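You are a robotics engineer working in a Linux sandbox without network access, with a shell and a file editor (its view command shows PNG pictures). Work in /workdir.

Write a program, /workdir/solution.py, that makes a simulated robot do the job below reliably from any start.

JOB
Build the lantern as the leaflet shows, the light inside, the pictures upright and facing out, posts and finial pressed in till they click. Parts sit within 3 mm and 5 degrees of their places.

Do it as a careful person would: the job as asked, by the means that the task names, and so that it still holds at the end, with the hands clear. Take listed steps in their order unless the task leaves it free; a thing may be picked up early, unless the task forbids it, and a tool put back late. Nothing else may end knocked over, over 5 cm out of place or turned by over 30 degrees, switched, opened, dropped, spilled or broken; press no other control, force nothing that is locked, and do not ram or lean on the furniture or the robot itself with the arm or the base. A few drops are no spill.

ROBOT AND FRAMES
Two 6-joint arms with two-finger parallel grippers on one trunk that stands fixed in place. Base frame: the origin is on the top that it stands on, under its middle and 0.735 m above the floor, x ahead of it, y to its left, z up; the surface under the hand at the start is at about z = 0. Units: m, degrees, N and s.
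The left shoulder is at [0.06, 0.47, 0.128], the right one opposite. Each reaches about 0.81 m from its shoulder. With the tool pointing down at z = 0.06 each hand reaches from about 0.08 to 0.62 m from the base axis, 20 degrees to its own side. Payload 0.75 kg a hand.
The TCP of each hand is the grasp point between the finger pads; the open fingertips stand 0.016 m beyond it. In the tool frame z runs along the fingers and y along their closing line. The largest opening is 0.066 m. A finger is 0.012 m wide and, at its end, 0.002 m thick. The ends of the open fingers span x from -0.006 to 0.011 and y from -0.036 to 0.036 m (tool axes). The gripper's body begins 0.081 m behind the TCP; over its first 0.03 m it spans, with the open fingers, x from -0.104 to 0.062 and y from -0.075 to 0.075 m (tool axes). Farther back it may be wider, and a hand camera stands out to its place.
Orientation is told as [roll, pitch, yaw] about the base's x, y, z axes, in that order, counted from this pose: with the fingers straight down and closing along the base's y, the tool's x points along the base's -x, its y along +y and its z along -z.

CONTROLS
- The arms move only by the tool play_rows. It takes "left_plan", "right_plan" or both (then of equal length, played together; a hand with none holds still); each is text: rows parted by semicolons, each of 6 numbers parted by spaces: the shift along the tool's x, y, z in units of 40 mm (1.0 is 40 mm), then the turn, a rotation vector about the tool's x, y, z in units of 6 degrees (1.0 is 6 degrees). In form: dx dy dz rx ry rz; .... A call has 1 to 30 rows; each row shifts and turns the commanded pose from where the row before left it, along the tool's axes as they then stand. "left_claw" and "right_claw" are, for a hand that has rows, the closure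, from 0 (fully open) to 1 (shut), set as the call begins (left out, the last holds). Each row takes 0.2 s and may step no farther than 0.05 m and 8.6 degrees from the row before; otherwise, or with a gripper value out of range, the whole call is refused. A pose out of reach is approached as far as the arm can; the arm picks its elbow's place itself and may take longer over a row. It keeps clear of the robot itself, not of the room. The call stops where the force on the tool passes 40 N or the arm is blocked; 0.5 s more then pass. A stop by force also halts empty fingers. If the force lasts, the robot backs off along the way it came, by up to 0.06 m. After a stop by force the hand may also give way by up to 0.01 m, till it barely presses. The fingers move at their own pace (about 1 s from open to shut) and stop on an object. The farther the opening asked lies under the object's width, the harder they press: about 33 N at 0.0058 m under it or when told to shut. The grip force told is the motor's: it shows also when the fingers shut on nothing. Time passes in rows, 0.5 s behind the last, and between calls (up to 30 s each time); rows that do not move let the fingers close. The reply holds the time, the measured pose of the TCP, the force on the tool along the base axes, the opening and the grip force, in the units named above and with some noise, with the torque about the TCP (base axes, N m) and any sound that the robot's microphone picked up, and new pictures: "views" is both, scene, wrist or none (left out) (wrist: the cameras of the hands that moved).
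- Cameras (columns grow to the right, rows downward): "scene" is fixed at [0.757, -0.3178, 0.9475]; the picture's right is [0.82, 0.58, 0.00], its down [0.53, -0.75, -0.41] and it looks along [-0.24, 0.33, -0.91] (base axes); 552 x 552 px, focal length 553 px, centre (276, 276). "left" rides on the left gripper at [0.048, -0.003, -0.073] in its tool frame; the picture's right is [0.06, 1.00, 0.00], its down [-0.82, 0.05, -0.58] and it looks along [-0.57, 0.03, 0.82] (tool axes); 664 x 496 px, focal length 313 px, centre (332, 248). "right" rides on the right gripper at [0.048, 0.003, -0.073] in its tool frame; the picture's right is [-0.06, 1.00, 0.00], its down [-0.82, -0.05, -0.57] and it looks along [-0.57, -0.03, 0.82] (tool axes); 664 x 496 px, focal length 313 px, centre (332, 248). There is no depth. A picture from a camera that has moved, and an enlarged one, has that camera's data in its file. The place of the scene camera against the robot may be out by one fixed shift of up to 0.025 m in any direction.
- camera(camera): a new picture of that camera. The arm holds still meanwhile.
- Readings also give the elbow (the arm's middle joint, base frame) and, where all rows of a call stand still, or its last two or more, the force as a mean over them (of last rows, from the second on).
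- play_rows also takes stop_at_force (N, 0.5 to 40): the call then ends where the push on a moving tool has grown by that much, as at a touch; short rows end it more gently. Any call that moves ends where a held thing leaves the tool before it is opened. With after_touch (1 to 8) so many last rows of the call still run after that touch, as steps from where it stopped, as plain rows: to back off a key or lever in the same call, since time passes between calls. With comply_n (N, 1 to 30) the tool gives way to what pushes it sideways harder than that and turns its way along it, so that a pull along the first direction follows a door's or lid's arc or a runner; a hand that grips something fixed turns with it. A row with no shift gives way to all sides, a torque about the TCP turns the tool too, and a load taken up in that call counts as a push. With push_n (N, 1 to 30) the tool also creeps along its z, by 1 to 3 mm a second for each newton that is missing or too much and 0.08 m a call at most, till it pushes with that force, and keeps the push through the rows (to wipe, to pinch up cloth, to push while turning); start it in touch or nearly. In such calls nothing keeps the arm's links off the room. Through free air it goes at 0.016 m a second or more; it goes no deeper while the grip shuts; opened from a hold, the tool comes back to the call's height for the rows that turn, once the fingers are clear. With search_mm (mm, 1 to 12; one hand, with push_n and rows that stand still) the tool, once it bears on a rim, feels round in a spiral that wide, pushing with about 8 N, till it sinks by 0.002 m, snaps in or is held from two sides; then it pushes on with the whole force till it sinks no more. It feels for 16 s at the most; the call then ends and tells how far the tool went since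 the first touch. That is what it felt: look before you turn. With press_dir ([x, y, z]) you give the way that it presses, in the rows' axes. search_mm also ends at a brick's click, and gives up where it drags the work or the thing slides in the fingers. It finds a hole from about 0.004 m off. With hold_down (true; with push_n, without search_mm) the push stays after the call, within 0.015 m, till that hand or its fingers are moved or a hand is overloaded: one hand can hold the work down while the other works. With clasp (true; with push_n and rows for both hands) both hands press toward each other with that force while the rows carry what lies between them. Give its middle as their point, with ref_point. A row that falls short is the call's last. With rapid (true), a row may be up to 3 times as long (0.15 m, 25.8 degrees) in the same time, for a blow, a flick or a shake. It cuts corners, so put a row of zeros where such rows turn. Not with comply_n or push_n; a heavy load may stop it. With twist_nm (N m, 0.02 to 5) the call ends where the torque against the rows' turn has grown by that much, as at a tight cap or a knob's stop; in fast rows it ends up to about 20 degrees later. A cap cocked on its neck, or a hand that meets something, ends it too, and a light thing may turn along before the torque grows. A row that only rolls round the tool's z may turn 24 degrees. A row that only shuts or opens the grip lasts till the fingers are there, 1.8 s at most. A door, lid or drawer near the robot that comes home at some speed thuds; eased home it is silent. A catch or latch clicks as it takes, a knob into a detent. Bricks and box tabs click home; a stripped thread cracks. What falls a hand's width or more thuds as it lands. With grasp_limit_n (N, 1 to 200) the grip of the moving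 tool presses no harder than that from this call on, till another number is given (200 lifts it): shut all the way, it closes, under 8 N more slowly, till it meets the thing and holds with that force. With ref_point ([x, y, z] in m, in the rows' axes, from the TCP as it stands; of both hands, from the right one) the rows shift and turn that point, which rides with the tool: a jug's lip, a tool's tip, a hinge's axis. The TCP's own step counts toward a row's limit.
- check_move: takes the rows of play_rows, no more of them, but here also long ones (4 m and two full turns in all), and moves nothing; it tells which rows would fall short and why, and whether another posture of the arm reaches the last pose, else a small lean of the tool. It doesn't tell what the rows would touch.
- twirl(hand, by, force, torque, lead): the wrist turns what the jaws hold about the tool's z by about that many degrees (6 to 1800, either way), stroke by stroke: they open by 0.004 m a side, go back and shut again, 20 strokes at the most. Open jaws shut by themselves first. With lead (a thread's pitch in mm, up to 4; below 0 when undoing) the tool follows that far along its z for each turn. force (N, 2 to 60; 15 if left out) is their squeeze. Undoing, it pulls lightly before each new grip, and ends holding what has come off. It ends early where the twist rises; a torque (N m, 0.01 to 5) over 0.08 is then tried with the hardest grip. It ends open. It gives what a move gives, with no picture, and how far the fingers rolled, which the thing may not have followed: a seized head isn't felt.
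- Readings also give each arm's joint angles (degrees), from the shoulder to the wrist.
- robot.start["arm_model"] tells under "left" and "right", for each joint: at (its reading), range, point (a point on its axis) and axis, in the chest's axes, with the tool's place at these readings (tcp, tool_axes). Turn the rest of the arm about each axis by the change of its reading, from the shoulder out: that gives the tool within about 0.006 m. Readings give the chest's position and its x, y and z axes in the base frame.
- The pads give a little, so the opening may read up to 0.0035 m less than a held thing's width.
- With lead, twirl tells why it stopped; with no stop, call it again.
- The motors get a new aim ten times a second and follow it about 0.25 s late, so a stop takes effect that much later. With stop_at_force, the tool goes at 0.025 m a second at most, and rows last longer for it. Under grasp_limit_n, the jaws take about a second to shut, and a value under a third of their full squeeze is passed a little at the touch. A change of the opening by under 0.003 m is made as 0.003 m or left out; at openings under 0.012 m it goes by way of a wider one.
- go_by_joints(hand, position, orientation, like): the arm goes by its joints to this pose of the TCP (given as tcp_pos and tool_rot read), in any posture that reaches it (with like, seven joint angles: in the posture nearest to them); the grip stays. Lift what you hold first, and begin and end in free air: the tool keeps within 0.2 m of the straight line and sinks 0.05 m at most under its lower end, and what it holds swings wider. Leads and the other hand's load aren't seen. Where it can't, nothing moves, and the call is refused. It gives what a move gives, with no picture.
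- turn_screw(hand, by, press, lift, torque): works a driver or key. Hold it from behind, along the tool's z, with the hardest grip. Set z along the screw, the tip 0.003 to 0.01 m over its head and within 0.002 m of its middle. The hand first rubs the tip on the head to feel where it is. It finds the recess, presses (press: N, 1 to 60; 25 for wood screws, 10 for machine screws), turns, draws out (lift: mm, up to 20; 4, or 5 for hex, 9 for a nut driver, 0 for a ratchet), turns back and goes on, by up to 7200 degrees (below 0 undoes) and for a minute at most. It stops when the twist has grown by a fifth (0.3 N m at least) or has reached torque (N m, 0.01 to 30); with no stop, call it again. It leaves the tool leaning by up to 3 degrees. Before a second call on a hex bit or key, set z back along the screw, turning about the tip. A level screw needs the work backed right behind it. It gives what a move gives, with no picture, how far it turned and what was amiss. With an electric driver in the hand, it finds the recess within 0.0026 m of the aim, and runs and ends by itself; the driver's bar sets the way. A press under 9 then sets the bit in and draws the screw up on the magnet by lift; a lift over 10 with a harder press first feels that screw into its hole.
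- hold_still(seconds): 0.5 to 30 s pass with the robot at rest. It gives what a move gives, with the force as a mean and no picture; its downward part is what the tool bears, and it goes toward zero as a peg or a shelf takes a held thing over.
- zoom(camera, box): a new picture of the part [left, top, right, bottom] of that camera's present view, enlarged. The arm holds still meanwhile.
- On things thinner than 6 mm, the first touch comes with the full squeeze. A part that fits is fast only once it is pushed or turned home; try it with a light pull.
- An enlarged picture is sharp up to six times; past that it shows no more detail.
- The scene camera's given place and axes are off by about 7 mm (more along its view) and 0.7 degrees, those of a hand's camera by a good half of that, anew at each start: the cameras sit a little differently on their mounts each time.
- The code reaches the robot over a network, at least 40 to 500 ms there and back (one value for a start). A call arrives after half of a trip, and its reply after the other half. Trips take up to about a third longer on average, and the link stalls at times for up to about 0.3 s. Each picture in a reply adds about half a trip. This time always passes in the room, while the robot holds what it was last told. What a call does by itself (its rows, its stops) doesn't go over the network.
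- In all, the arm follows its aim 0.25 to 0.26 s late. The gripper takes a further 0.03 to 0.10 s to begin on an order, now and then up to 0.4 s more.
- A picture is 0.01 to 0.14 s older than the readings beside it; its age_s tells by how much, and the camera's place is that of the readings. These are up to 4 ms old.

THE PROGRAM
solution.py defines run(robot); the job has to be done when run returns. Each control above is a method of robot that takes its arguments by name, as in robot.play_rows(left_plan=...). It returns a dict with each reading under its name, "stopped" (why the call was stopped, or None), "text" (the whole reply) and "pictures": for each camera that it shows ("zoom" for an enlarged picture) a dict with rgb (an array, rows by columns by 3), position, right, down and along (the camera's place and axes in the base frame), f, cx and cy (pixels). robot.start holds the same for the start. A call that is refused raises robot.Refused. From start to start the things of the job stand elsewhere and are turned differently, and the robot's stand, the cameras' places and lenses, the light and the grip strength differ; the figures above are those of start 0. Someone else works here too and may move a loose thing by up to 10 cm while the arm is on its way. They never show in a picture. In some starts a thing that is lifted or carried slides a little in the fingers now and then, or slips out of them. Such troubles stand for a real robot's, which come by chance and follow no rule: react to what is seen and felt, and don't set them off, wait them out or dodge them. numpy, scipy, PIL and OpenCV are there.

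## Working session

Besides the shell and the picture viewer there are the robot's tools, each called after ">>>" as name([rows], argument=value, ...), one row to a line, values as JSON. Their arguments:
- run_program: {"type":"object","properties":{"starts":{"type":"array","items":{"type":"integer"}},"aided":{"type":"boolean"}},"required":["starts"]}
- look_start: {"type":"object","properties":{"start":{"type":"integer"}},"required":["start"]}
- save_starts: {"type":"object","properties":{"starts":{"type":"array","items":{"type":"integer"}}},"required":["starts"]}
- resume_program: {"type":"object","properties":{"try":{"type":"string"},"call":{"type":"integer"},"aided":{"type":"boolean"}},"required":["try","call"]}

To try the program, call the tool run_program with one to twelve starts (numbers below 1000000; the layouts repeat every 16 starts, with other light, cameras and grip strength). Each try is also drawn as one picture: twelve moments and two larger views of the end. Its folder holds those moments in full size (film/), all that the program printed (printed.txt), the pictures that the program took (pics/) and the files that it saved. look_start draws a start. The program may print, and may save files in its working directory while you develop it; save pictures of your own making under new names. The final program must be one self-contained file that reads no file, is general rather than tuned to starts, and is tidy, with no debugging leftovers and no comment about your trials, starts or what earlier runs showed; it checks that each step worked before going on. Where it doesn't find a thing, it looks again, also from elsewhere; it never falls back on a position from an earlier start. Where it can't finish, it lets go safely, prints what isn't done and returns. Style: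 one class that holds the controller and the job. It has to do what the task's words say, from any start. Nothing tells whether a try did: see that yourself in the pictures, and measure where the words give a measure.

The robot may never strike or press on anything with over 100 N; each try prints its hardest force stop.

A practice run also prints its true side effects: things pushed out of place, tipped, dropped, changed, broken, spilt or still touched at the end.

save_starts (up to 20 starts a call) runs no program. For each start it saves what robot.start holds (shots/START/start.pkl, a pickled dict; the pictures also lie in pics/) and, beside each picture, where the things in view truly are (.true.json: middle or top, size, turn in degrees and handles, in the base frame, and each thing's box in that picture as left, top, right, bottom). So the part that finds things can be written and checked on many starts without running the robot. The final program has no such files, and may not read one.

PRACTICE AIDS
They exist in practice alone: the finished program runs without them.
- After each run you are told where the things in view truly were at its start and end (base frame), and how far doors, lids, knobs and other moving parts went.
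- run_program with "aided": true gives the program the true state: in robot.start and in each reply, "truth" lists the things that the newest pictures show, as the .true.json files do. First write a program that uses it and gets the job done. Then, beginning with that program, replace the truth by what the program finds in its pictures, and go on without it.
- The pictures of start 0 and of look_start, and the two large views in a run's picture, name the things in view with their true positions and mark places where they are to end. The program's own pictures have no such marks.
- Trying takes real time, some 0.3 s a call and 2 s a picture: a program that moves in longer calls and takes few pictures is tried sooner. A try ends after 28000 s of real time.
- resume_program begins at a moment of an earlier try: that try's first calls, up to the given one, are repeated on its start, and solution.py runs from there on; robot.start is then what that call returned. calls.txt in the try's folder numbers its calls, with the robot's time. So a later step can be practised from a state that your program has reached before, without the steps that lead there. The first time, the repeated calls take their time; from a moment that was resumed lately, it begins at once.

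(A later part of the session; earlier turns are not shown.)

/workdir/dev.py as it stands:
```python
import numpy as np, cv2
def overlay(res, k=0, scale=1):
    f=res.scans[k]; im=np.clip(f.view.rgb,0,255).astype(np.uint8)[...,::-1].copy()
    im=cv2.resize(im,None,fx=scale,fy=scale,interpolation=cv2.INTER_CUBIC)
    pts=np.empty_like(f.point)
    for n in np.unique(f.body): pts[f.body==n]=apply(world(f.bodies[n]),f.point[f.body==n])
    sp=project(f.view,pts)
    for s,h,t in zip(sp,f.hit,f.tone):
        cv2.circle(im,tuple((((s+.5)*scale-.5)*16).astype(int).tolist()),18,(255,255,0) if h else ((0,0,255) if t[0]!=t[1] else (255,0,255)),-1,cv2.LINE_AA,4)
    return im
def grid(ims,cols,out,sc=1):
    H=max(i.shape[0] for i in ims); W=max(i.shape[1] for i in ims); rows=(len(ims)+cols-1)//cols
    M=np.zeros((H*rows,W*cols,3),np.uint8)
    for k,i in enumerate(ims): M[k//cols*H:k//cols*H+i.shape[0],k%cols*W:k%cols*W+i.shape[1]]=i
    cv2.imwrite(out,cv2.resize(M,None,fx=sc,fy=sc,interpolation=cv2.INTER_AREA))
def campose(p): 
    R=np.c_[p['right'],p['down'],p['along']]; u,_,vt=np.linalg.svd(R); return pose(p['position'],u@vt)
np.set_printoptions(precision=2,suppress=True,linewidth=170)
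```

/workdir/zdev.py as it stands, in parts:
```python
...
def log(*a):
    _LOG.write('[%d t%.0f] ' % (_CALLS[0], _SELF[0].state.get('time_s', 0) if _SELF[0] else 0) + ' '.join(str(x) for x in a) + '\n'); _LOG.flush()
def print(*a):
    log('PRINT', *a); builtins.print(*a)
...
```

View /workdir/v/b.png

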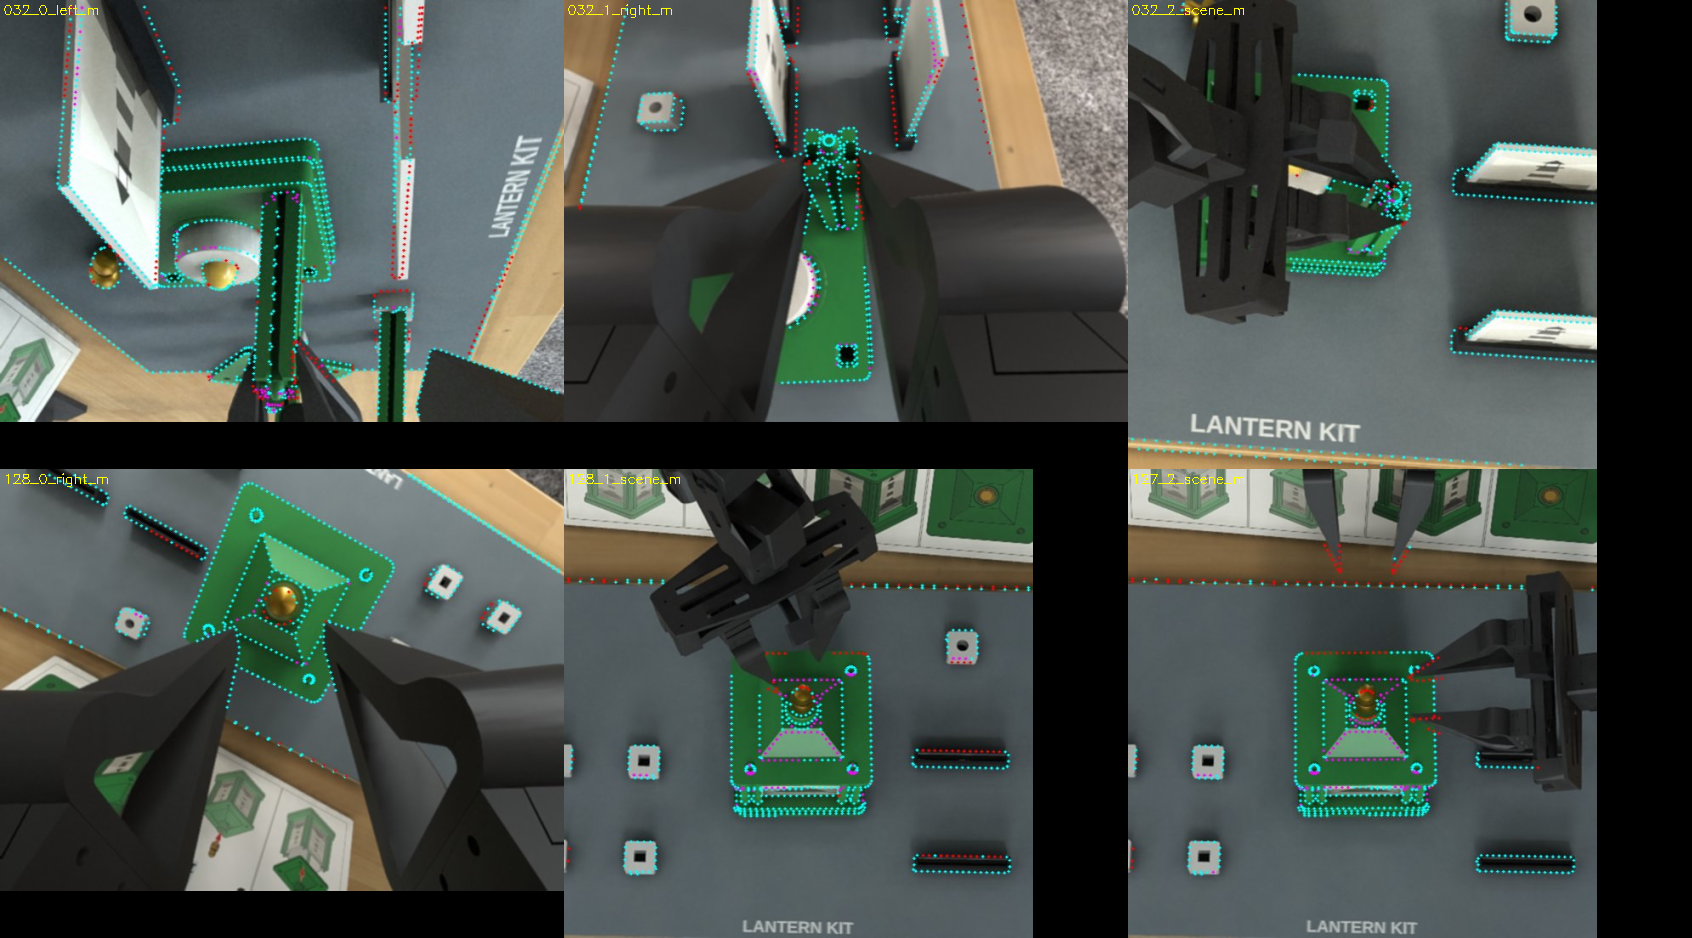

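```bash
cd /workdir && cat > fin.py <<'P'
import re,glob,sys
for f in sorted(sum((glob.glob('runs/%s_start*/log.txt'%r) for r in sys.argv[1:]),[])):
    L=open(f).read().split('\n'); k=[i for i,l in enumerate(L) if 'INSTALL finial' in l]
    if not k: continue
    out=[]; last=''; n0=0
    for l in L[k[0]:]:
        m=re.match(r'\[(\d+) ',l)
        if not m: continue
        n=int(m[1])
        m=re.search(r'> (?:land|glide) (\w+) \[[^|]*\| z ([^y]*) y',l)
        if m: last=m[1][0]+' z('+m[2]+')'
        if '> press' in l and 'press_home' not in l and '[2]' not in l and '[6]' not in l: out.append('| '+last); n0=n
        if 'heard' in l: out.append('%s@%d'%(re.search(r"heard': '(\w+)",l)[1],n-n0))
        if 'passed its limit' in l: out.append('STOP@%d'%(n-n0))
        m=re.search(r'(SEATED|IN) .*\(\S+ \S+ (\S+) \|',l)
        if m: out.append(m[1][0]+m[2])
    print(f[5:16],*out)
P
python3 fin.py 025 026; grep -E "^\[(66[0-9]|670) " runs/026_start35/log.txt | cut -c1-200
```

```text
025_start17 I1.0 | r z(0.47 0.15 -0.87) snap@3 S-0.0
025_start18 I1.3 | l z(0.98 -0.12 -0.16) snap@3 S-0.1
025_start20 I1.1 | r z(0.24 0.42 -0.88) S1.1 | r z(0.39 0.31 -0.87) snap@3 S-0.2
025_start23 I2.0 | l z(-0.01 -0.94 -0.34) snap@4 S-0.0
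025_start24 I1.4 | r z(0.47 0.13 -0.87) snap@3 S-0.1
025_start25 I1.2 | r z(0.60 0.17 -0.78) snap@3 S-0.0
025_start26 I1.3 | r z(0.76 0.01 -0.65) snap@2 S-0.0
025_start28 I1.2 | r z(0.16 0.61 -0.77) snap@4 S0.1
025_start29 I1.1 | l z(-0.22 -0.95 0.22) snap@1 S0.0
025_start30
026_start17 I1.1 | r z(0.07 0.49 -0.87) S1.4 | r z(0.18 0.08 -0.98) snap@3 S0.7
026_start27 I1.6 | l z(0.50 -0.42 -0.76) snap@2 S-0.1
026_start29 I1.2 | l z(-0.11 -0.99 0.02) S1.0 | r z(0.30 0.19 -0.93) snap@2 S-0.0
026_start30 I1.0 | l z(0.81 -0.33 -0.49) snap@2 S-0.1
026_start31 I2.6 | l z(-0.22 -0.97 0.10) STOP@5 S1.1 | r z(0.21 0.28 -0.94) snap@3 S-0.1
026_start32 I1.2 | l z(0.82 -0.29 -0.49) snap@3 S-0.1
026_start34 I1.1 | l z(0.91 -0.22 -0.34) snap@3 S-0.2
026_start35 I2.1 | l z(0.01 -0.88 -0.48) S1.8 | r z(0.51 0.14 -0.85) STOP@5 S0.6 | r z(0.20 0.30 -0.93) snap@5 pop@6 S0.4
026_start36 I1.6 | r z(0.39 0.30 -0.87) snap@1 S0.4
026_start37 I1.0 | l z(0.86 -0.37 -0.34) snap@2 S-0.1
026_start38 I1.1 | l z(-0.33 -0.88 -0.35) snap@2 S-0.2
026_start39 I1.1 | l z(0.03 -0.94 -0.34) S1.2
[660 t1042] measure #132 right:0.91/247 scene:0.94/267 lantern 0.98/331
[660 t1042]      right moved (-0.7 0.2 -0.1 | -0.0 -0.1 0.1) sd (0.2 0.2 0.2 | 0.1 0.1 0.1)
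[660 t1042]      base moved (-0.0 0.0 0.0 | -0.0 -0.0 -0.0) sd (0.1 0.2 0.1 | 0.0 0.0 0.1) sup 0.97/30 [465.4 -71.9 29.5 | z -0.02 0.00 1.00 y 0.00 1.00 -0.00]
[660 t1042]      finial moved (0.1 0.0 0.0 | -0.0 0.3 0.0) sd (0.3 0.2 0.6 | 0.8 0.7 0.0) sup 0.91/43 [462.4 -71.6 147.7 | z -0.03 -0.00 1.00 y 0.99 -0.13 0.03]
[660 t1042] > glide right [458.0 -78.1 166.6 | z 0.20 0.30 -0.93 y 0.86 -0.50 0.03]
[661 t1045]   drive right 5 rows; miss deg [ 0.08 -0.09 -0.05 -0.11  0.2   0.02] mm [-0.7 -0.1  0.9] q [ 42.  30.  61.   4.  73. 165.] F [-11.1 -10.7  -4.2]
[663 t1047]   claw right 0.0 -> 16.2 33.0
[663 t1047] > press right [10,20,28,34]
[668 t1054] CALL play_rows None {'heard': 'snap'} []
[669 t1055] CALL play_rows None {'heard': 'pop'} []
[669 t1055] > let_go right base
```

```bash
cd /workdir && wc -l src/*.py && cat build.sh
```

```text
   98 src/a_head.py
   78 src/b_mesh.py
  244 src/c_parts.py
  326 src/d_vision.py
  159 src/e_arm.py
  298 src/f_robot.py
  284 src/g_sight.py
  371 src/h_hand.py
  126 src/j_job.py
 1984 total
#!/bin/bash
cd /workdir; cat src/*.py > solution.py
if [ "$1" = dev ]; then python3 - <<'P'
s=open('zdev.py').read().replace("exec(open('/workdir/zexp.py').read())",open('zexp.py').read()).replace("exec(open('/workdir/dev.py').read())",open('dev.py').read())
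open('solution.py','a').write(s)
P
fi
python3 -m py_compile solution.py && wc -l solution.py
```

```bash
cd /workdir && cat src/a_head.py src/c_parts.py src/f_robot.py
```

```text
"""Builds the lantern kit with two soft arms.

Every part has a small solid model. Fitting the edges of these models to the pictures tells
where the parts and the hands truly are; the arms are then steered by what is left to go.
"""
import contextlib
import itertools
from operator import attrgetter, itemgetter
from types import SimpleNamespace

import cv2
import numpy as np
from scipy import ndimage
from scipy.linalg import block_diag
from scipy.sparse.csgraph import dijkstra
from scipy.spatial.distance import cdist
from scipy.spatial.transform import Rotation

MM = 0.001
DEG = np.pi / 180
HANDS = ("left", "right")
X, Y, Z = np.eye(3)
DOWN = np.diag([-1.0, 1.0, -1.0])
FIRST, COST = itemgetter(0), attrgetter("cost")


# ---------------------------------------------------------------- poses

def unit(v):
    return np.asarray(v, float) / max(np.linalg.norm(v), 1e-12)


def turn(vector):
    """Rotation matrix of a rotation vector."""
    return cv2.Rodrigues(np.asarray(vector, float))[0]


def turn_vector(rot):
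    return Rotation.from_matrix(rot).as_rotvec()


def about_z(a):
    c, s = np.cos(a), np.sin(a)
    return np.array([[c, -s, 0], [s, c, 0], [0, 0, 1]])


def about_y(a):
    c, s = np.cos(a), np.sin(a)
    return np.array([[c, 0, s], [0, 1, 0], [-s, 0, c]])


def pose(place=(0, 0, 0), rot=None):
    out = np.eye(4)
    out[:3, 3] = place
    if rot is not None:
        out[:3, :3] = rot
    return out


def inverse(a):
    return pose(-a[:3, :3].T @ a[:3, 3], a[:3, :3].T)


def apply(a, points):
    return np.asarray(points, float) @ a[:3, :3].T + a[:3, 3]


def shifted(a, shift):
    return pose(a[:3, 3] + shift, a[:3, :3])


def nudged(a, step):
    """The pose shifted by step[:3] and turned about its own origin by step[3:]."""
    return pose(a[:3, 3] + step[:3], turn(step[3:]) @ a[:3, :3])


def step_between(a, b):
    return np.r_[b[:3, 3] - a[:3, 3], turn_vector(b[:3, :3] @ a[:3, :3].T)]


def spread(mm, deg):
    """Covariance of a pose from its uncertainties in mm and degrees."""
    return np.diag(np.r_[np.broadcast_to(mm, 3) * MM, np.broadcast_to(deg, 3) * DEG] ** 2)


def node(name, at, mesh=None, parent=None, **more):
    """A frame in the world, with the solid that it carries; `at` is its pose in the parent."""
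    return SimpleNamespace(name=name, at=at, mesh=mesh, parent=parent, **more)


def world(item):
    return item.at if item.parent is None else world(item.parent) @ item.at


def rides_on(item, other):
    return item is not None and (item is other or rides_on(item.parent, other))




# ---------------------------------------------------------------- the kit (mm)

PITCH, POST_BODY, PANEL_SIZE, ROOF_TOP = 38.0, 80.0, (3.1, 67.2, 79.0), 37.3
CORNERS = oblong(PITCH)
ALL_ROUND, QUARTER_ROUND = range(0, 360, 30), range(0, 90, 30)


def kind(faces, boxes, **more):
    """A solid to look for, with boxes (low, high, corner radius) to keep clear of.

    A loose part also has: the tone and area of its patch in a picture, the share of its outline that a good fit
    finds, its middle and radius, the ways it can rest (tilt, height of the middle, yaws), the width at which it
    is gripped, how many turns about its axis are alike, and how deep it enters its seat.
    """
    boxes = np.array([np.r_[np.add(low, high) / 2, np.subtract(high, low) / 2, corner] for low, high, corner in boxes])
    return dict(mesh=mesh_of(faces), boxes=boxes * MM, **more)


def column(half, low, high, corner=0.0):
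    return (-half, -half, low), (half, half, high), corner


def board_kind():
    wood = solid([ring(oblong(149.8, 299.5), z) for z in (-11, -3.5)], WOOD)
    return kind(wood + [(BOARD, [ring(oblong(146.5, 297), 0)])], [((-150, -300, -11), (150, 300, 0), 0)])


def base_kind():
    sockets = [[ring(oblong(h), z, at) for h, z in ((5.38, 0), (4.17, -1.6), (4.17, -11))] for at in CORNERS]
    recess = [ring(circle(r, 32), z) for r, z in ((24, 0), (22.5, -1.3), (22.5, -10))]
    body = [ring(oblong(h, corner=c), z) for h, c, z in ((52, 6, -18), (52, 6, -10.01), (50, 4, -10), (50, 4, 0))]
    faces = solid(body, GREEN, sockets + [recess]) + pit(recess, GREEN)
    return kind(faces + [face for socket in sockets for face in pit(socket, HOLE)], [column(52, -18, 0, 6)],
                tone=GREEN, area=0.011, good=0.85, middle=Z * 20 * MM, radius=0.09, rests=[(0, 38, ALL_ROUND)])


def post_kind():
    def section(half):
        side = np.array([(8, -half), (4, -half), (4, half), (8, half), (8, 8)])
        return np.vstack([side @ turn(Z * k * np.pi / 2)[:2, :2].T for k in range(4)])

    body = solid([ring(section(h), z) for h, z in ((1.85, 0), (1.85, POST_BODY - 3.1), (3.35, POST_BODY))], GREEN)
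    pin = lathe([(3.1, POST_BODY), (3.1, POST_BODY + 5), (1.5, POST_BODY + 7)], GREEN, 16)
    tenon = solid([ring(oblong(h), z) for h, z in ((2.8, -9), (4, -7.5), (4, 0))], GREEN)
    return kind(body + pin + tenon, [column(8, 0, POST_BODY), column(3.5, -9, POST_BODY + 7)],
                tone=GREEN, area=0.0016, good=0.76, middle=Z * 40 * MM, radius=0.05,
                rests=[(90, 8, ALL_ROUND), (80, 14, ALL_ROUND), (100, 14, ALL_ROUND), (0, 49, QUARTER_ROUND)],
                width=0.016, turns=4, entry=0.009)


def roof_kind():
    holes = [[ring(circle(3.6, 12), z, at) for z in (5, 0)] for at in CORNERS]
    plate = solid([ring(oblong(52, corner=6), z) for z in (0, 5)], GREEN, holes)
    cap = solid([ring(oblong(31), 5), ring(oblong(14), 22)], GREEN)
    bore = [ring(circle(r, 16), ROOF_TOP - depth) for r, depth in ((5, 0), (4.1, 1.3), (4.1, 11))]
    neck = lathe([(12, 22), (12, ROOF_TOP)], GREEN, pits=[bore])
    faces = plate + cap + neck + pit(bore, HOLE) + [face for hole in holes for face in walls(hole, HOLE)]
    return kind(faces, [column(52, 0, 5, 6), column(27, 5, 12), column(21, 12, 17), column(15, 17, 22),
                        column(12, 22, ROOF_TOP, 12)],
                tone=GREEN, area=0.011, good=0.85, middle=Z * 10 * MM, radius=0.075, rests=[(0, 10, QUARTER_ROUND)],
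                width=0.024, turns=4, entry=0.007)


def puck_kind():
    faces = lathe([(22, 0), (22, 22.4)], WHITE, 32) + lathe([(9.1, 22.4), (7.8, 28), (4.6, 32)], GOLD, 16)
    return kind(faces, [column(22, 0, 22.4, 22), column(9, 22.4, 34, 9)],
                tone=GOLD, area=2.5e-4, good=0.8, middle=Z * 28 * MM, radius=0.03,
                rests=[(0, 28, (0,)), (22, 31, ALL_ROUND[::2]), (90, 22, ALL_ROUND)],
                width=0.044, turns=48, entry=0.01)


def finial_kind():
    profile = [(2.6, -9), (3.9, -7.5), (3.9, 0), (9, 0), (9, 10), (7, 13), (4, 13.2), (6.7, 15.6),
               (7.8, 19.6), (6, 24.6), (1, 27)]
    return kind(lathe(profile, GOLD, 16), [column(4, -9, 0, 4), column(9, 0, 13, 9), column(7.5, 13, 26, 7.5)],
                tone=GOLD, area=4e-4, good=0.78, middle=Z * 10 * MM, radius=0.02,
                rests=[(92, 9, ALL_ROUND), (70, 11, ALL_ROUND), (112, 11, ALL_ROUND)],
                width=0.018, turns=48, entry=0.009)


def block_kind(size, tone, corner=0.0):
    x, y, z = size
    return kind(solid([ring(oblong(x / 2, y / 2, corner), level) for level in (0, z)], tone),
                [((-x / 2, -y / 2, 0), (x / 2, y / 2, z), corner)])


def panel_kind():
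    return block_kind(PANEL_SIZE, WHITE) | dict(
        tone=WHITE, area=0.005, good=0.9, middle=Z * 40 * MM, radius=0.05, rests=[(50, 27, ALL_ROUND)],
        width=0.003, turns=1, entry=0.08)


KINDS = dict(board=board_kind(), base=base_kind(), post=post_kind(), roof=roof_kind(), puck=puck_kind(),
             finial=finial_kind(), panel=panel_kind(),
             holder=block_kind((24, 24, 11), GREY, 2), rack=block_kind((10.2, 75, 14), BLACK),
             leaflet=kind(block((-4, -205, 0), (0, 205, 310), WHITE), [((-50, -212, 0), (4, 212, 315), 0)]))

# Places on the board, from the middle of its top.
POST_HOLDERS = [(x, y) for y in (-125, -195) for x in (7, 85)]
PANEL_RACKS = [(x, y) for y in (128.1, 230.3) for x in (0, 85)]
FINIAL_HOLDER = (-95, 130)
BOARD_TOP = 11 * MM


def thing(name, at, parent=None):
    return node(name, at, parent=parent, tracked=True, masks=True, cov=spread(0.3, 0.3), home=at,
                lost=False, studied=True, clicked=False, seated=False, **KINDS[name])


def doubt(part, mm, deg):
    """Covariance of a part's pose, in its parent's axes. A round part is never turned about its own axis."""
    cov, axis = spread(mm, deg), np.r_[0, 0, 0, part.at[:3, 2]]
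    keep = np.eye(6) - 0.99 * np.outer(axis, axis) * (part.name in ("puck", "finial"))
    return keep @ cov @ keep


# ---------------------------------------------------------------- the gripper (mm, tool frame)

PINCH = np.array([3.5, 0, 12]) * MM
WIDEST, OPENING, RELEASE = 0.066, 0.016, 0.012
BACK, LIFT, HOVER, SLIDE = 0.04, 0.035, 0.024, 0.03
HEADROOM = 0.04
PLAIN, DETOUR = 7, 2.5
# How far (mm, degrees) a part may be off, in the order tried: in the fingers, where it lies, in its seat.
SLIDES = [((1, 0.4, 1), (1, 2, 1)), ((5, 0.4, 5), (1, 10, 5)), ((5, 1, 5), (12, 20, 12))]
STRAYS = [(1.5, 2), (4, 6), (8, 12)]
SEATINGS = [((0.7, 0.7, 2), 1.5), ((2, 2, 5), 4)]
JOLT = spread((2, 2, 0), (0, 0, 2))
TRIES, DARING = 8, 6 * MM
CLICKING = ("post", "finial")
# Depth of a panel's leading corner in its groove (mm), its shift toward the other post (mm), and its slant (degrees).
PANEL_ENTRY = [(-4, 1.2, 5), (-2, 1.2, 5), (0, 1.2, 5), (1.5, 1, 5), (3, 0, 5), (4, -1, 5), (5.5, -1.8, 5),
               (7, -2.2, 5), (9, -2.2, 4), (11, -1.8, 3), (13, -1, 2)]


def pinch(point, bearing, tilt, roll=0):
    """The tool's pose on a part when it pinches a point; a positive tilt has the camera on top."""
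    rot = about_z(bearing * DEG) @ turn(X * roll * DEG) @ about_y(tilt * DEG) @ DOWN
    return pose(np.multiply(point, MM) - rot @ PINCH, rot)


def leaning(tilt):
    return (tilt / 50) ** 2 + np.clip(-tilt / 30, 0, 1)


# (dislike, tool pose on the part)
GRIPS = dict(
    puck=[(leaning(tilt) + abs(roll) / 4, pinch((0, 0, 19), 0, tilt, roll))
          for tilt in range(-65, 66, 5) for roll in (0, -12, 12)]
    + [(leaning(tilt) + 7, pinch((0, 0, 23), bearing, tilt, roll))
       for tilt in range(-60, 61, 2) if abs(tilt) > 30 for bearing in (0, 2.5, 5) for roll in (-9, 9)],
    post=[(leaning(tilt), pinch((0, 0, 66), 0, tilt)) for tilt in range(-120, 121, 10)],
    roof=[(leaning(tilt), pinch((0, 0, 31), bearing, tilt))
          for tilt in range(-50, 51, 10) for bearing in range(0, 90, 15)],
    finial=[(leaning(tilt) / 2, pinch((0, 0, 9), 0, tilt)) for tilt in range(-140, 141, 10)]
    + [(leaning(tilt) / 2 + abs(roll) / 6, pinch((0, 0, 5), 0, tilt, roll))
       for tilt in range(-150, 151, 10) for roll in (-30, -15, 15, 30)],
    panel=[((slant / 70) ** 2 + abs(y) / 60 + 0.3 * (side * (square + slant) < 0),
            pinch((0, y, z), 90 * side, side * (square + slant)))
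           for y, z, square in ((0, 69, 0), (20, 69, 15), (-20, 69, -15), (24, 42, 90), (-24, 42, -90), (0, 10, 180))
           for slant in range(-75, 76, 15) for side in (1, -1)])


def finger_section(back):
    """Low x, high x, inner y and outer y of a finger that far back from its tip."""
    x0, x1 = -1.35 - 0.372 * min(back, 68), 8.65 + 0.198 * min(back, 68) + np.interp(back, (28, 42, 70), (0, 8, 3))
    return x0, x1, min(0.104 * back, 7), min(1.1 + 0.446 * back, 26)


def finger_mesh(side, backs):
    rings = []
    for back in backs:
        x0, x1, y0, y1 = finger_section(back)
        rings.append(ring([(x1, y1 * side), (x0, y1 * side), (x0, y0 * side), (x1, y0 * side)][::side], 16 - back))
    return mesh_of(solid(rings, BLACK))


def finger_balls():
    balls = []
    for back in (1, 4, 8, 13, 19, 26, 34, 43, 53, 64, 77, 90):
        x0, x1, y0, y1 = finger_section(back)
        radius = (y1 - y0) / 2 + 0.3
        balls += [(x, (y0 + y1) / 2, 16 - back, radius) for x in np.linspace(x0 + radius, x1 - radius, 3)]
    return np.array(balls) * MM


FINGER_BALLS = finger_balls()
PALM_BALLS = MM * np.array(
    [(x, y, -92, 13) for x in (-10, 10) for y in np.linspace(-54, 54, 7)]
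    + [(x, y, z, 7) for x in (-16, 0, 16) for y in (-69, 69) for z in (-87, -98)]
    + [(x, y, z, 16) for x, z in ((-96, -111), (-78, -119)) for y in (-9, 9)]
    + [(51, 0, -79, 13), (34, 0, -88, 10), (-55, 0, -122, 16), (-32, 0, -122, 20),
       (0, 0, -125, 30), (0, 0, -160, 31), (0, 0, -200, 38)])
PALM = mesh_of(block((-23, -75, -104), (23, 75, -81), BLACK) + block((-110, -22, -134), (-45, 22, -96), BLACK)
               + block((-45, -25, -225), (28, 25, -104), BLACK))
LENS = mesh_of(block((30, -9, -90), (62, 9, -69), BLACK))
FOREARM = mesh_of(block((-30, -30, -20), (30, 30, 300), BLACK))


def finger_pair(gap):
    finger = FINGER_BALLS + (0, gap / 2, 0, 0)
    return finger, finger * (1, -1, 1, 1)


def hand_balls(gap):
    """Balls (x, y, z, radius) that fill the gripper."""
    return np.vstack([*finger_pair(gap), PALM_BALLS])


def part_balls(part):
    """Points on the edges of a part's boxes, as balls without a radius."""
    points = []
    for box in part.boxes:
        half = box[3:6] - 0.3 * box[6] * (X + Y)
        steps = [np.linspace(-h, h, 2 + int(h / 0.012)) for h in half]
        points += [(*(box[:3] + p), 0) for p in itertools.product(*steps) if np.isclose(np.abs(p), half).sum() > 1]
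    return np.array(points)


def placed(at, balls):
    return np.c_[apply(at, balls[:, :3]), balls[:, 3]]


def boxes_of(things):
    """The things' boxes in the world: axes, middles, half sizes and corner radii."""
    rows = [(world(t)[:3, :3], apply(world(t), box[:3]), box[3:6], box[6]) for t in things for box in t.boxes]
    return [np.array(v) for v in zip(*rows)]


def gaps(balls, boxes, table=True):
    """How far each ball is from the nearest box or the table."""
    axes, middles, halves, corners = boxes
    local = balls[:, :3] @ np.hstack(axes) - np.einsum("bi,bij->bj", middles, axes).ravel()
    beyond = np.abs(local.reshape(len(balls), -1, 3)) - halves
    x, y, z = beyond[..., 0] + corners, beyond[..., 1] + corners, beyond[..., 2]
    flat = np.hypot(np.maximum(x, 0), np.maximum(y, 0)) + np.minimum(np.maximum(x, y), 0) - corners
    apart = np.hypot(np.maximum(flat, 0), np.maximum(z, 0)) + np.minimum(np.maximum(flat, z), 0)
    return np.minimum(apart.min(axis=1), balls[:, 2] if table else np.inf) - balls[:, 3]


def gap_between(a, b):
    return (cdist(a[:, :3], b[:, :3]) - a[:, 3:] - b[:, 3]).min()


# ---------------------------------------------------------------- the controller and the job

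def tool_reading(state, name):
    rot = Rotation.from_euler("xyz", state[name + "_tool_rot"], degrees=True)
    return pose(state[name + "_tcp_pos"], rot.as_matrix() @ DOWN)


def camera_reading(picture):
    rot = Rotation.from_matrix(np.c_[picture["right"], picture["down"], picture["along"]])
    return pose(picture["position"], rot.as_matrix())


def camera_node(name, picture, parent, mm, deg):
    at = camera_reading(picture) if parent is None else inverse(parent.at) @ camera_reading(picture)
    axes = np.kron(np.eye(2), at[:3, :3])
    return node(name, at, parent=parent, cov=axes @ spread(mm, deg) @ axes.T, wide=view_of(picture, None))


def new_arm(start, name):
    tool = node(name, tool_reading(start, name), cov=None)
    chest = pose(start["chest position"], np.transpose(start["chest axes"]))
    shoulder = apply(chest, start["arm_model"][name]["point"][1])
    fingers = [node("finger", np.eye(4), finger_mesh(side, backs), tool, tracked=backs[0] < 30, masks=True, side=side)
               for side in (1, -1) for backs in ((25, 0), (97, 65, 42, 28, 25))]
    return SimpleNamespace(
        name=name, tool=tool, shoulder=shoulder, fingers=fingers,
        palm=node("palm", np.eye(4), PALM, tool, tracked=False, masks=True),
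        lens=node("lens", np.eye(4), LENS, tool, tracked=False, masks=True),
        forearm=node("forearm", np.eye(4), FOREARM, tracked=False, masks=True),
        camera=camera_node(name, start["pictures"][name], tool, (3, 3, 6), 0.4),
        q=joints_for(shoulder, tool.at), aim=None, side=np.zeros(6), edge=np.zeros(6),
        mileage=0.0, rests=[], sights=[], errors=None, held=None)


class LanternBuilder:
    """Moves the arms, keeps a model of the table up to date from the pictures, and builds the lantern."""

    def __init__(self, robot):
        self.robot = robot
        self.state = dict(robot.start)
        self.dice = np.random.default_rng(0)
        self.arms = [new_arm(robot.start, name) for name in HANDS]
        self.scene = camera_node("scene", robot.start["pictures"]["scene"], None, (8, 8, 14), 0.9)
        self.things = []
        self.heading, self.shunned, self.daring = None, [], 0.0
        self.set_kit()
        self.sense()

    # ------------------------------------------------------------ readings

    def call(self, control, **arguments):
        try:
            reply = getattr(self.robot, control)(**arguments)
        except self.robot.Refused as refusal:
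            raise RuntimeError(f"{control} was refused: {refusal}") from None
        for arm in self.arms:
            if arm.held and arm.held.name in CLICKING and "snap" in str(reply.get("heard")):
                arm.held.clicked = True
        self.state.update(reply)
        self.sense()
        return reply

    def sense(self):
        for arm in self.arms:
            arm.read, arm.gap = tool_reading(self.state, arm.name), self.state[arm.name + "_finger_gap"]
            arm.force = np.array(self.state[arm.name + "_contact_force"])
            q = joints_for(arm.shoulder, arm.read)
            arm.mileage, arm.q = arm.mileage + span(arm.q, q), q
            error, arm.tool.cov = self.error_at(arm, q)
            arm.tool.at = nudged(arm.read, error)
            for finger in arm.fingers:
                finger.at = pose(Y * finger.side * arm.gap / 2)
            points = chain(arm.shoulder, q)[1]
            arm.forearm.at = pose(points[2], about_z(q[0]) @ about_y(q[1] + q[2]))

    def error_at(self, arm, q):
        return reading_error(arm.errors, posture(arm.shoulder, q, arm.mileage + span(arm.q, q)))

    def joints_to_read(self, arm, tool):
        """The joint angles that the arm will read when its tool truly has this pose."""
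        q = joints_for(arm.shoulder, tool)
        for _ in range(3):
            q = joints_for(arm.shoulder, nudged(tool, -self.error_at(arm, q)[0]), q)
        return q

    def other(self, arm):
        return self.arms[arm is self.arms[0]]

    # ------------------------------------------------------------ moving the joints

    def jump(self, arm, q):
        """Gives the arm an absolute aim, from which rows can then be counted."""
        tool = chain(arm.shoulder, q)[0]
        angles = Rotation.from_matrix(tool[:3, :3] @ DOWN).as_euler("xyz", degrees=True)
        self.call("go_by_joints", hand=arm.name, position=tool[:3, 3].tolist(), orientation=angles.tolist())
        arm.aim, arm.side = q, np.zeros(6)

    def play(self, arm, aims, **options):
        """Plays joint aims as rows, split where they would be too long; tells why they were stopped, if they were."""
        rows = [arm.aim]
        for aim in aims:
            last = rows[-1]
            step = step_between(chain(arm.shoulder, last)[0], chain(arm.shoulder, aim)[0])
            count = 1 + int(max(np.linalg.norm(step[:3]) / 0.046, np.linalg.norm(step[3:]) / (8 * DEG)))
            rows += [last + (aim - last) * (k + 1) / count for k in range(count)]
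        for first in range(0, len(rows) - 1, 30):
            part = rows[first:first + 31]
            options[arm.name + "_plan"] = row_text([chain(arm.shoulder, q)[0] for q in part])
            reply = self.call("play_rows", **options)
            arm.aim = part[-1]
            if reply["stopped"]:
                self.jump(arm, self.idle_aim(arm))
                return reply["stopped"]
        return None

    def drive(self, arm, path, free=True, **options):
        """Leads the read joint angles along a path, allowing for each joint's sag and friction.

        Where the hand ends in free air, the leads that the joints needed are noted for next time.
        """
        here, side, run, sides = arm.q, arm.side, np.zeros(6), []
        for q in path:
            moving = np.abs(q - here) > np.where(np.sign(q - here) == side, 0.02, 0.07) * DEG
            heading = np.where(moving, np.sign(q - here), side)
            run = np.where(heading == side, run, 0) + moving * np.abs(q - here)
            here, side = np.where(moving, q, here), heading
            sides.append(side)
        lead = leads(arm.shoulder, arm.rests, [arm.q, *path], [arm.side, *sides])
        gone = np.cumsum(np.abs(np.diff([arm.q, *path], axis=0)), axis=0)
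        unturned = np.cumprod(np.array(sides) * arm.side > 0, axis=0)
        aims = path + lead[1:] + (arm.edge - lead[0]) * unturned * np.exp(-gone / (2 * DEG))
        aims[:, 2] = np.maximum(aims[:, 2], CRANK + 5 * DEG)
        stopped = self.play(arm, aims, **options)
        if stopped:
            raise RuntimeError(f"the {arm.name} arm was {stopped}")
        arm.side, arm.edge = side, arm.aim - (arm.q if free else path[-1])
        if free:
            arm.rests = (arm.rests + [(arm.q, side * (run > 0.3 * DEG), arm.edge)])[-120:]

    @staticmethod
    def idle_aim(arm):
        return arm.q + leads(arm.shoulder, arm.rests, [arm.q], [np.zeros(6)])[0]

    def rest(self, arm):
        """Takes the lead off the joints, so that they do not creep on."""
        self.play(arm, [self.idle_aim(arm)])
        arm.side = np.zeros(6)

    @staticmethod
    def opening(arm, gap):
        return {arm.name + "_claw": float(np.clip(1 - gap / WIDEST, 0, 1))}

    def claw(self, arm, gap):
        self.play(arm, [arm.aim], **self.opening(arm, gap))

    def line(self, arm, start, end, step):
        """Joint angles along a straight way between two true tool poses."""
        way = step_between(start, end)
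        shares = eased(max(np.linalg.norm(way[:3]), 0.15 * np.linalg.norm(way[3:])) / step)
        return np.array([self.joints_to_read(arm, nudged(start, way * share)) for share in shares])

    def glide(self, arm, tool, step=0.012, free=True):
        """Moves the tool straight to a true pose."""
        self.drive(arm, self.line(arm, arm.tool.at, tool, step), free)

    def land(self, arm, tool, onward=()):
        """Comes down to a true pose with every joint sliding, which ends the same way each time.

        From there the tool goes on through the onward poses, where it may touch something.
        """
        goal = self.joints_to_read(arm, tool)
        run = goal - self.joints_to_read(arm, shifted(tool, Z * 0.014))
        run = np.where(run < -0.05 * DEG, -1, 1) * np.maximum(np.abs(run), RUN_UP)
        path = [(arm.q + goal - run) / 2, goal - run, goal - run, *(goal - np.outer(1 - eased(4), run))]
        self.drive(arm, np.array(path + [self.joints_to_read(arm, at) for at in onward]), free=not onward)

    def press(self, arm, forces):
        """Pushes straight down at the fingertips with one force after the other, till the held part clicks."""
        rates = jacobian(arm.shoulder, arm.q)
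        torques = -(rates[:3] + np.cross(rates[3:].T, arm.read[:3, :3] @ PINCH).T)[2]
        start = arm.q + leads(arm.shoulder, arm.rests, [arm.q], [np.clip(torques / 0.1, -1, 1)])[0]
        for force in forces:
            aim = start + force * torques / STIFFNESS
            if self.play(arm, [(arm.aim + aim) / 2, aim, aim]) or arm.held.clicked:
                break
        self.play(arm, [(arm.aim + self.idle_aim(arm)) / 2, self.idle_aim(arm)])
        arm.side = np.zeros(6)

    # ------------------------------------------------------------ keeping clear

    def balls_of(self, arm, gap=None, held=True):
        balls = hand_balls(arm.gap if gap is None else gap)
        balls[:, 3] += 0.02 * np.maximum(-balls[:, 2], 0)
        return np.vstack([balls, placed(arm.held.at, part_balls(arm.held))]) if arm.held and held else balls

    def filled(self, arm, tool=None):
        """The balls that the arm fills at a true tool pose, or where it is."""
        q = joints_for(arm.shoulder, arm.tool.at if tool is None else tool)
        return arm_balls(arm.shoulder, q, self.balls_of(arm))

    def space(self, arm, without=(), gap=None, held=True, others=None):
        """What the arm has to keep clear of; `others` are balls, the other arm's if not given."""
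        without = [*without, *(each.held for each in self.arms)]
        things = [item for item in self.things if not any(item is other for other in without)]
        return SimpleNamespace(arm=arm, boxes=boxes_of(things), balls=self.balls_of(arm, gap, held),
                               others=self.filled(self.other(arm)) if others is None else others)

    @staticmethod
    def room(space, q):
        balls = arm_balls(space.arm.shoulder, q, space.balls)
        room = gaps(balls, space.boxes).min()
        return min(room, gap_between(balls, space.others) - 0.008) if len(space.others) else room

    def cost(self, space, tool, least=1.5 * MM, ample=10 * MM):
        """How awkward and tight a true tool pose is; infinite where it cannot be taken."""
        arm, wrist, least = space.arm, tool[:3, 3] - HAND * tool[:3, 2], least - self.daring
        if wrist[2] < 0.05 or np.linalg.norm(wrist - arm.shoulder) > UPPER + FORE - 0.003:
            return np.inf
        q = joints_for(arm.shoulder, tool)
        room = self.room(space, q) if in_range(q) else -np.inf
        if room <= least:
            return np.inf
        read = joints_for(arm.shoulder, nudged(tool, -self.error_at(arm, q)[0]))
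        setbacks = sum(its_arm is arm and span(q, goal) < 0.04 for its_arm, goal in self.shunned)
        tight = (max(ample - room, 0) / (ample - least)) ** 2
        return strain(read) + 2 * tight + 2 * setbacks if in_range(read) else np.inf

    def route(self, space, start, goal, margin, headroom):
        """A way through joint space, found in a lazily checked road map."""
        shoulder = space.arm.shoulder

        def room_at(q):
            hand = placed(chain(shoulder, q)[0], space.balls)
            return min(self.room(space, q), (hand[:, 2] - hand[:, 3]).min() - headroom)

        ends = [(q, room_at(q) - 2 * MM) for q in (start, goal)]

        def clear(q):
            return room_at(q) >= min([margin] + [room + 0.2 * span(q, end) for end, room in ends])

        def passable(a, b):
            shares = np.linspace(0, 1, 3 + int(span(a, b) / 0.01))[1:-1]
            return all(clear(a + (b - a) * s) for s in self.dice.permutation(shares))

        if passable(start, goal):
            return [start, goal]
        above = [joints_for(shoulder, shifted(chain(shoulder, q)[0], Z * rise))
                 for q in (start, goal) for rise in (0.04, 0.1)]
        stops = [start, goal] + [q for q in above if in_range(q) and clear(q)]
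        for scatter in (0.05, 0.08, 0.12, 0.2):
            for share in np.clip(self.dice.uniform(-0.3, 1.3, 70), 0, 1):
                aside = self.dice.normal(size=6) * 0.7 - (0, 1, 0, 0, 0, 0)
                q = start + (goal - start) * share + scatter * aside / LEVER
                if in_range(q) and clear(q):
                    stops.append(q)
            lengths, checked = cdist(stops * LEVER, stops * LEVER) + 0.06, set()
            for _ in range(250):
                far, before = dijkstra(lengths, indices=1, return_predecessors=True)
                if np.isinf(far[0]):
                    break
                way = [0]
                while way[-1] != 1:
                    way.append(before[way[-1]])
                for a, b in zip(way, way[1:]):
                    if (a, b) not in checked and not passable(stops[a], stops[b]):
                        lengths[a, b] = lengths[b, a] = np.inf
                        break
                    checked.add((a, b))
                else:
                    return [stops[k] for k in way]
        return None

    def travel(self, arm, tool, **options):
        """Takes the tool to a true pose by a clear way."""
        start, goal = joints_for(arm.shoulder, arm.tool.at), joints_for(arm.shoulder, tool)
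        self.heading, space = (arm, goal), self.space(arm)
        way = self.route(space, start, goal, 0.025, HEADROOM) or self.route(space, start, goal, 0.008, 0)
        if way is None:
            raise RuntimeError(f"the {arm.name} arm has no clear way")
        path = []
        for a, b in zip(way, way[1:]):
            path += [a + (b - a) * s for s in eased(max(span(a, b) / 0.03, np.linalg.norm(b - a) / (7 * DEG)))]
        self.drive(arm, np.array([self.joints_to_read(arm, chain(arm.shoulder, q)[0]) for q in path]), **options)

    @staticmethod
    def parking(arm):
        return pose(arm.shoulder + (0.3, 0, 0.13), DOWN)

    def park(self, arm):
        self.travel(arm, self.parking(arm))

    def make_way(self, arm, tools):
        """Sends the other arm off if it is near any of these tool poses."""
        other = self.other(arm)
        if min(gap_between(self.filled(arm, tool), self.filled(other)) for tool in tools) < 0.05:
            self.park(other)
```

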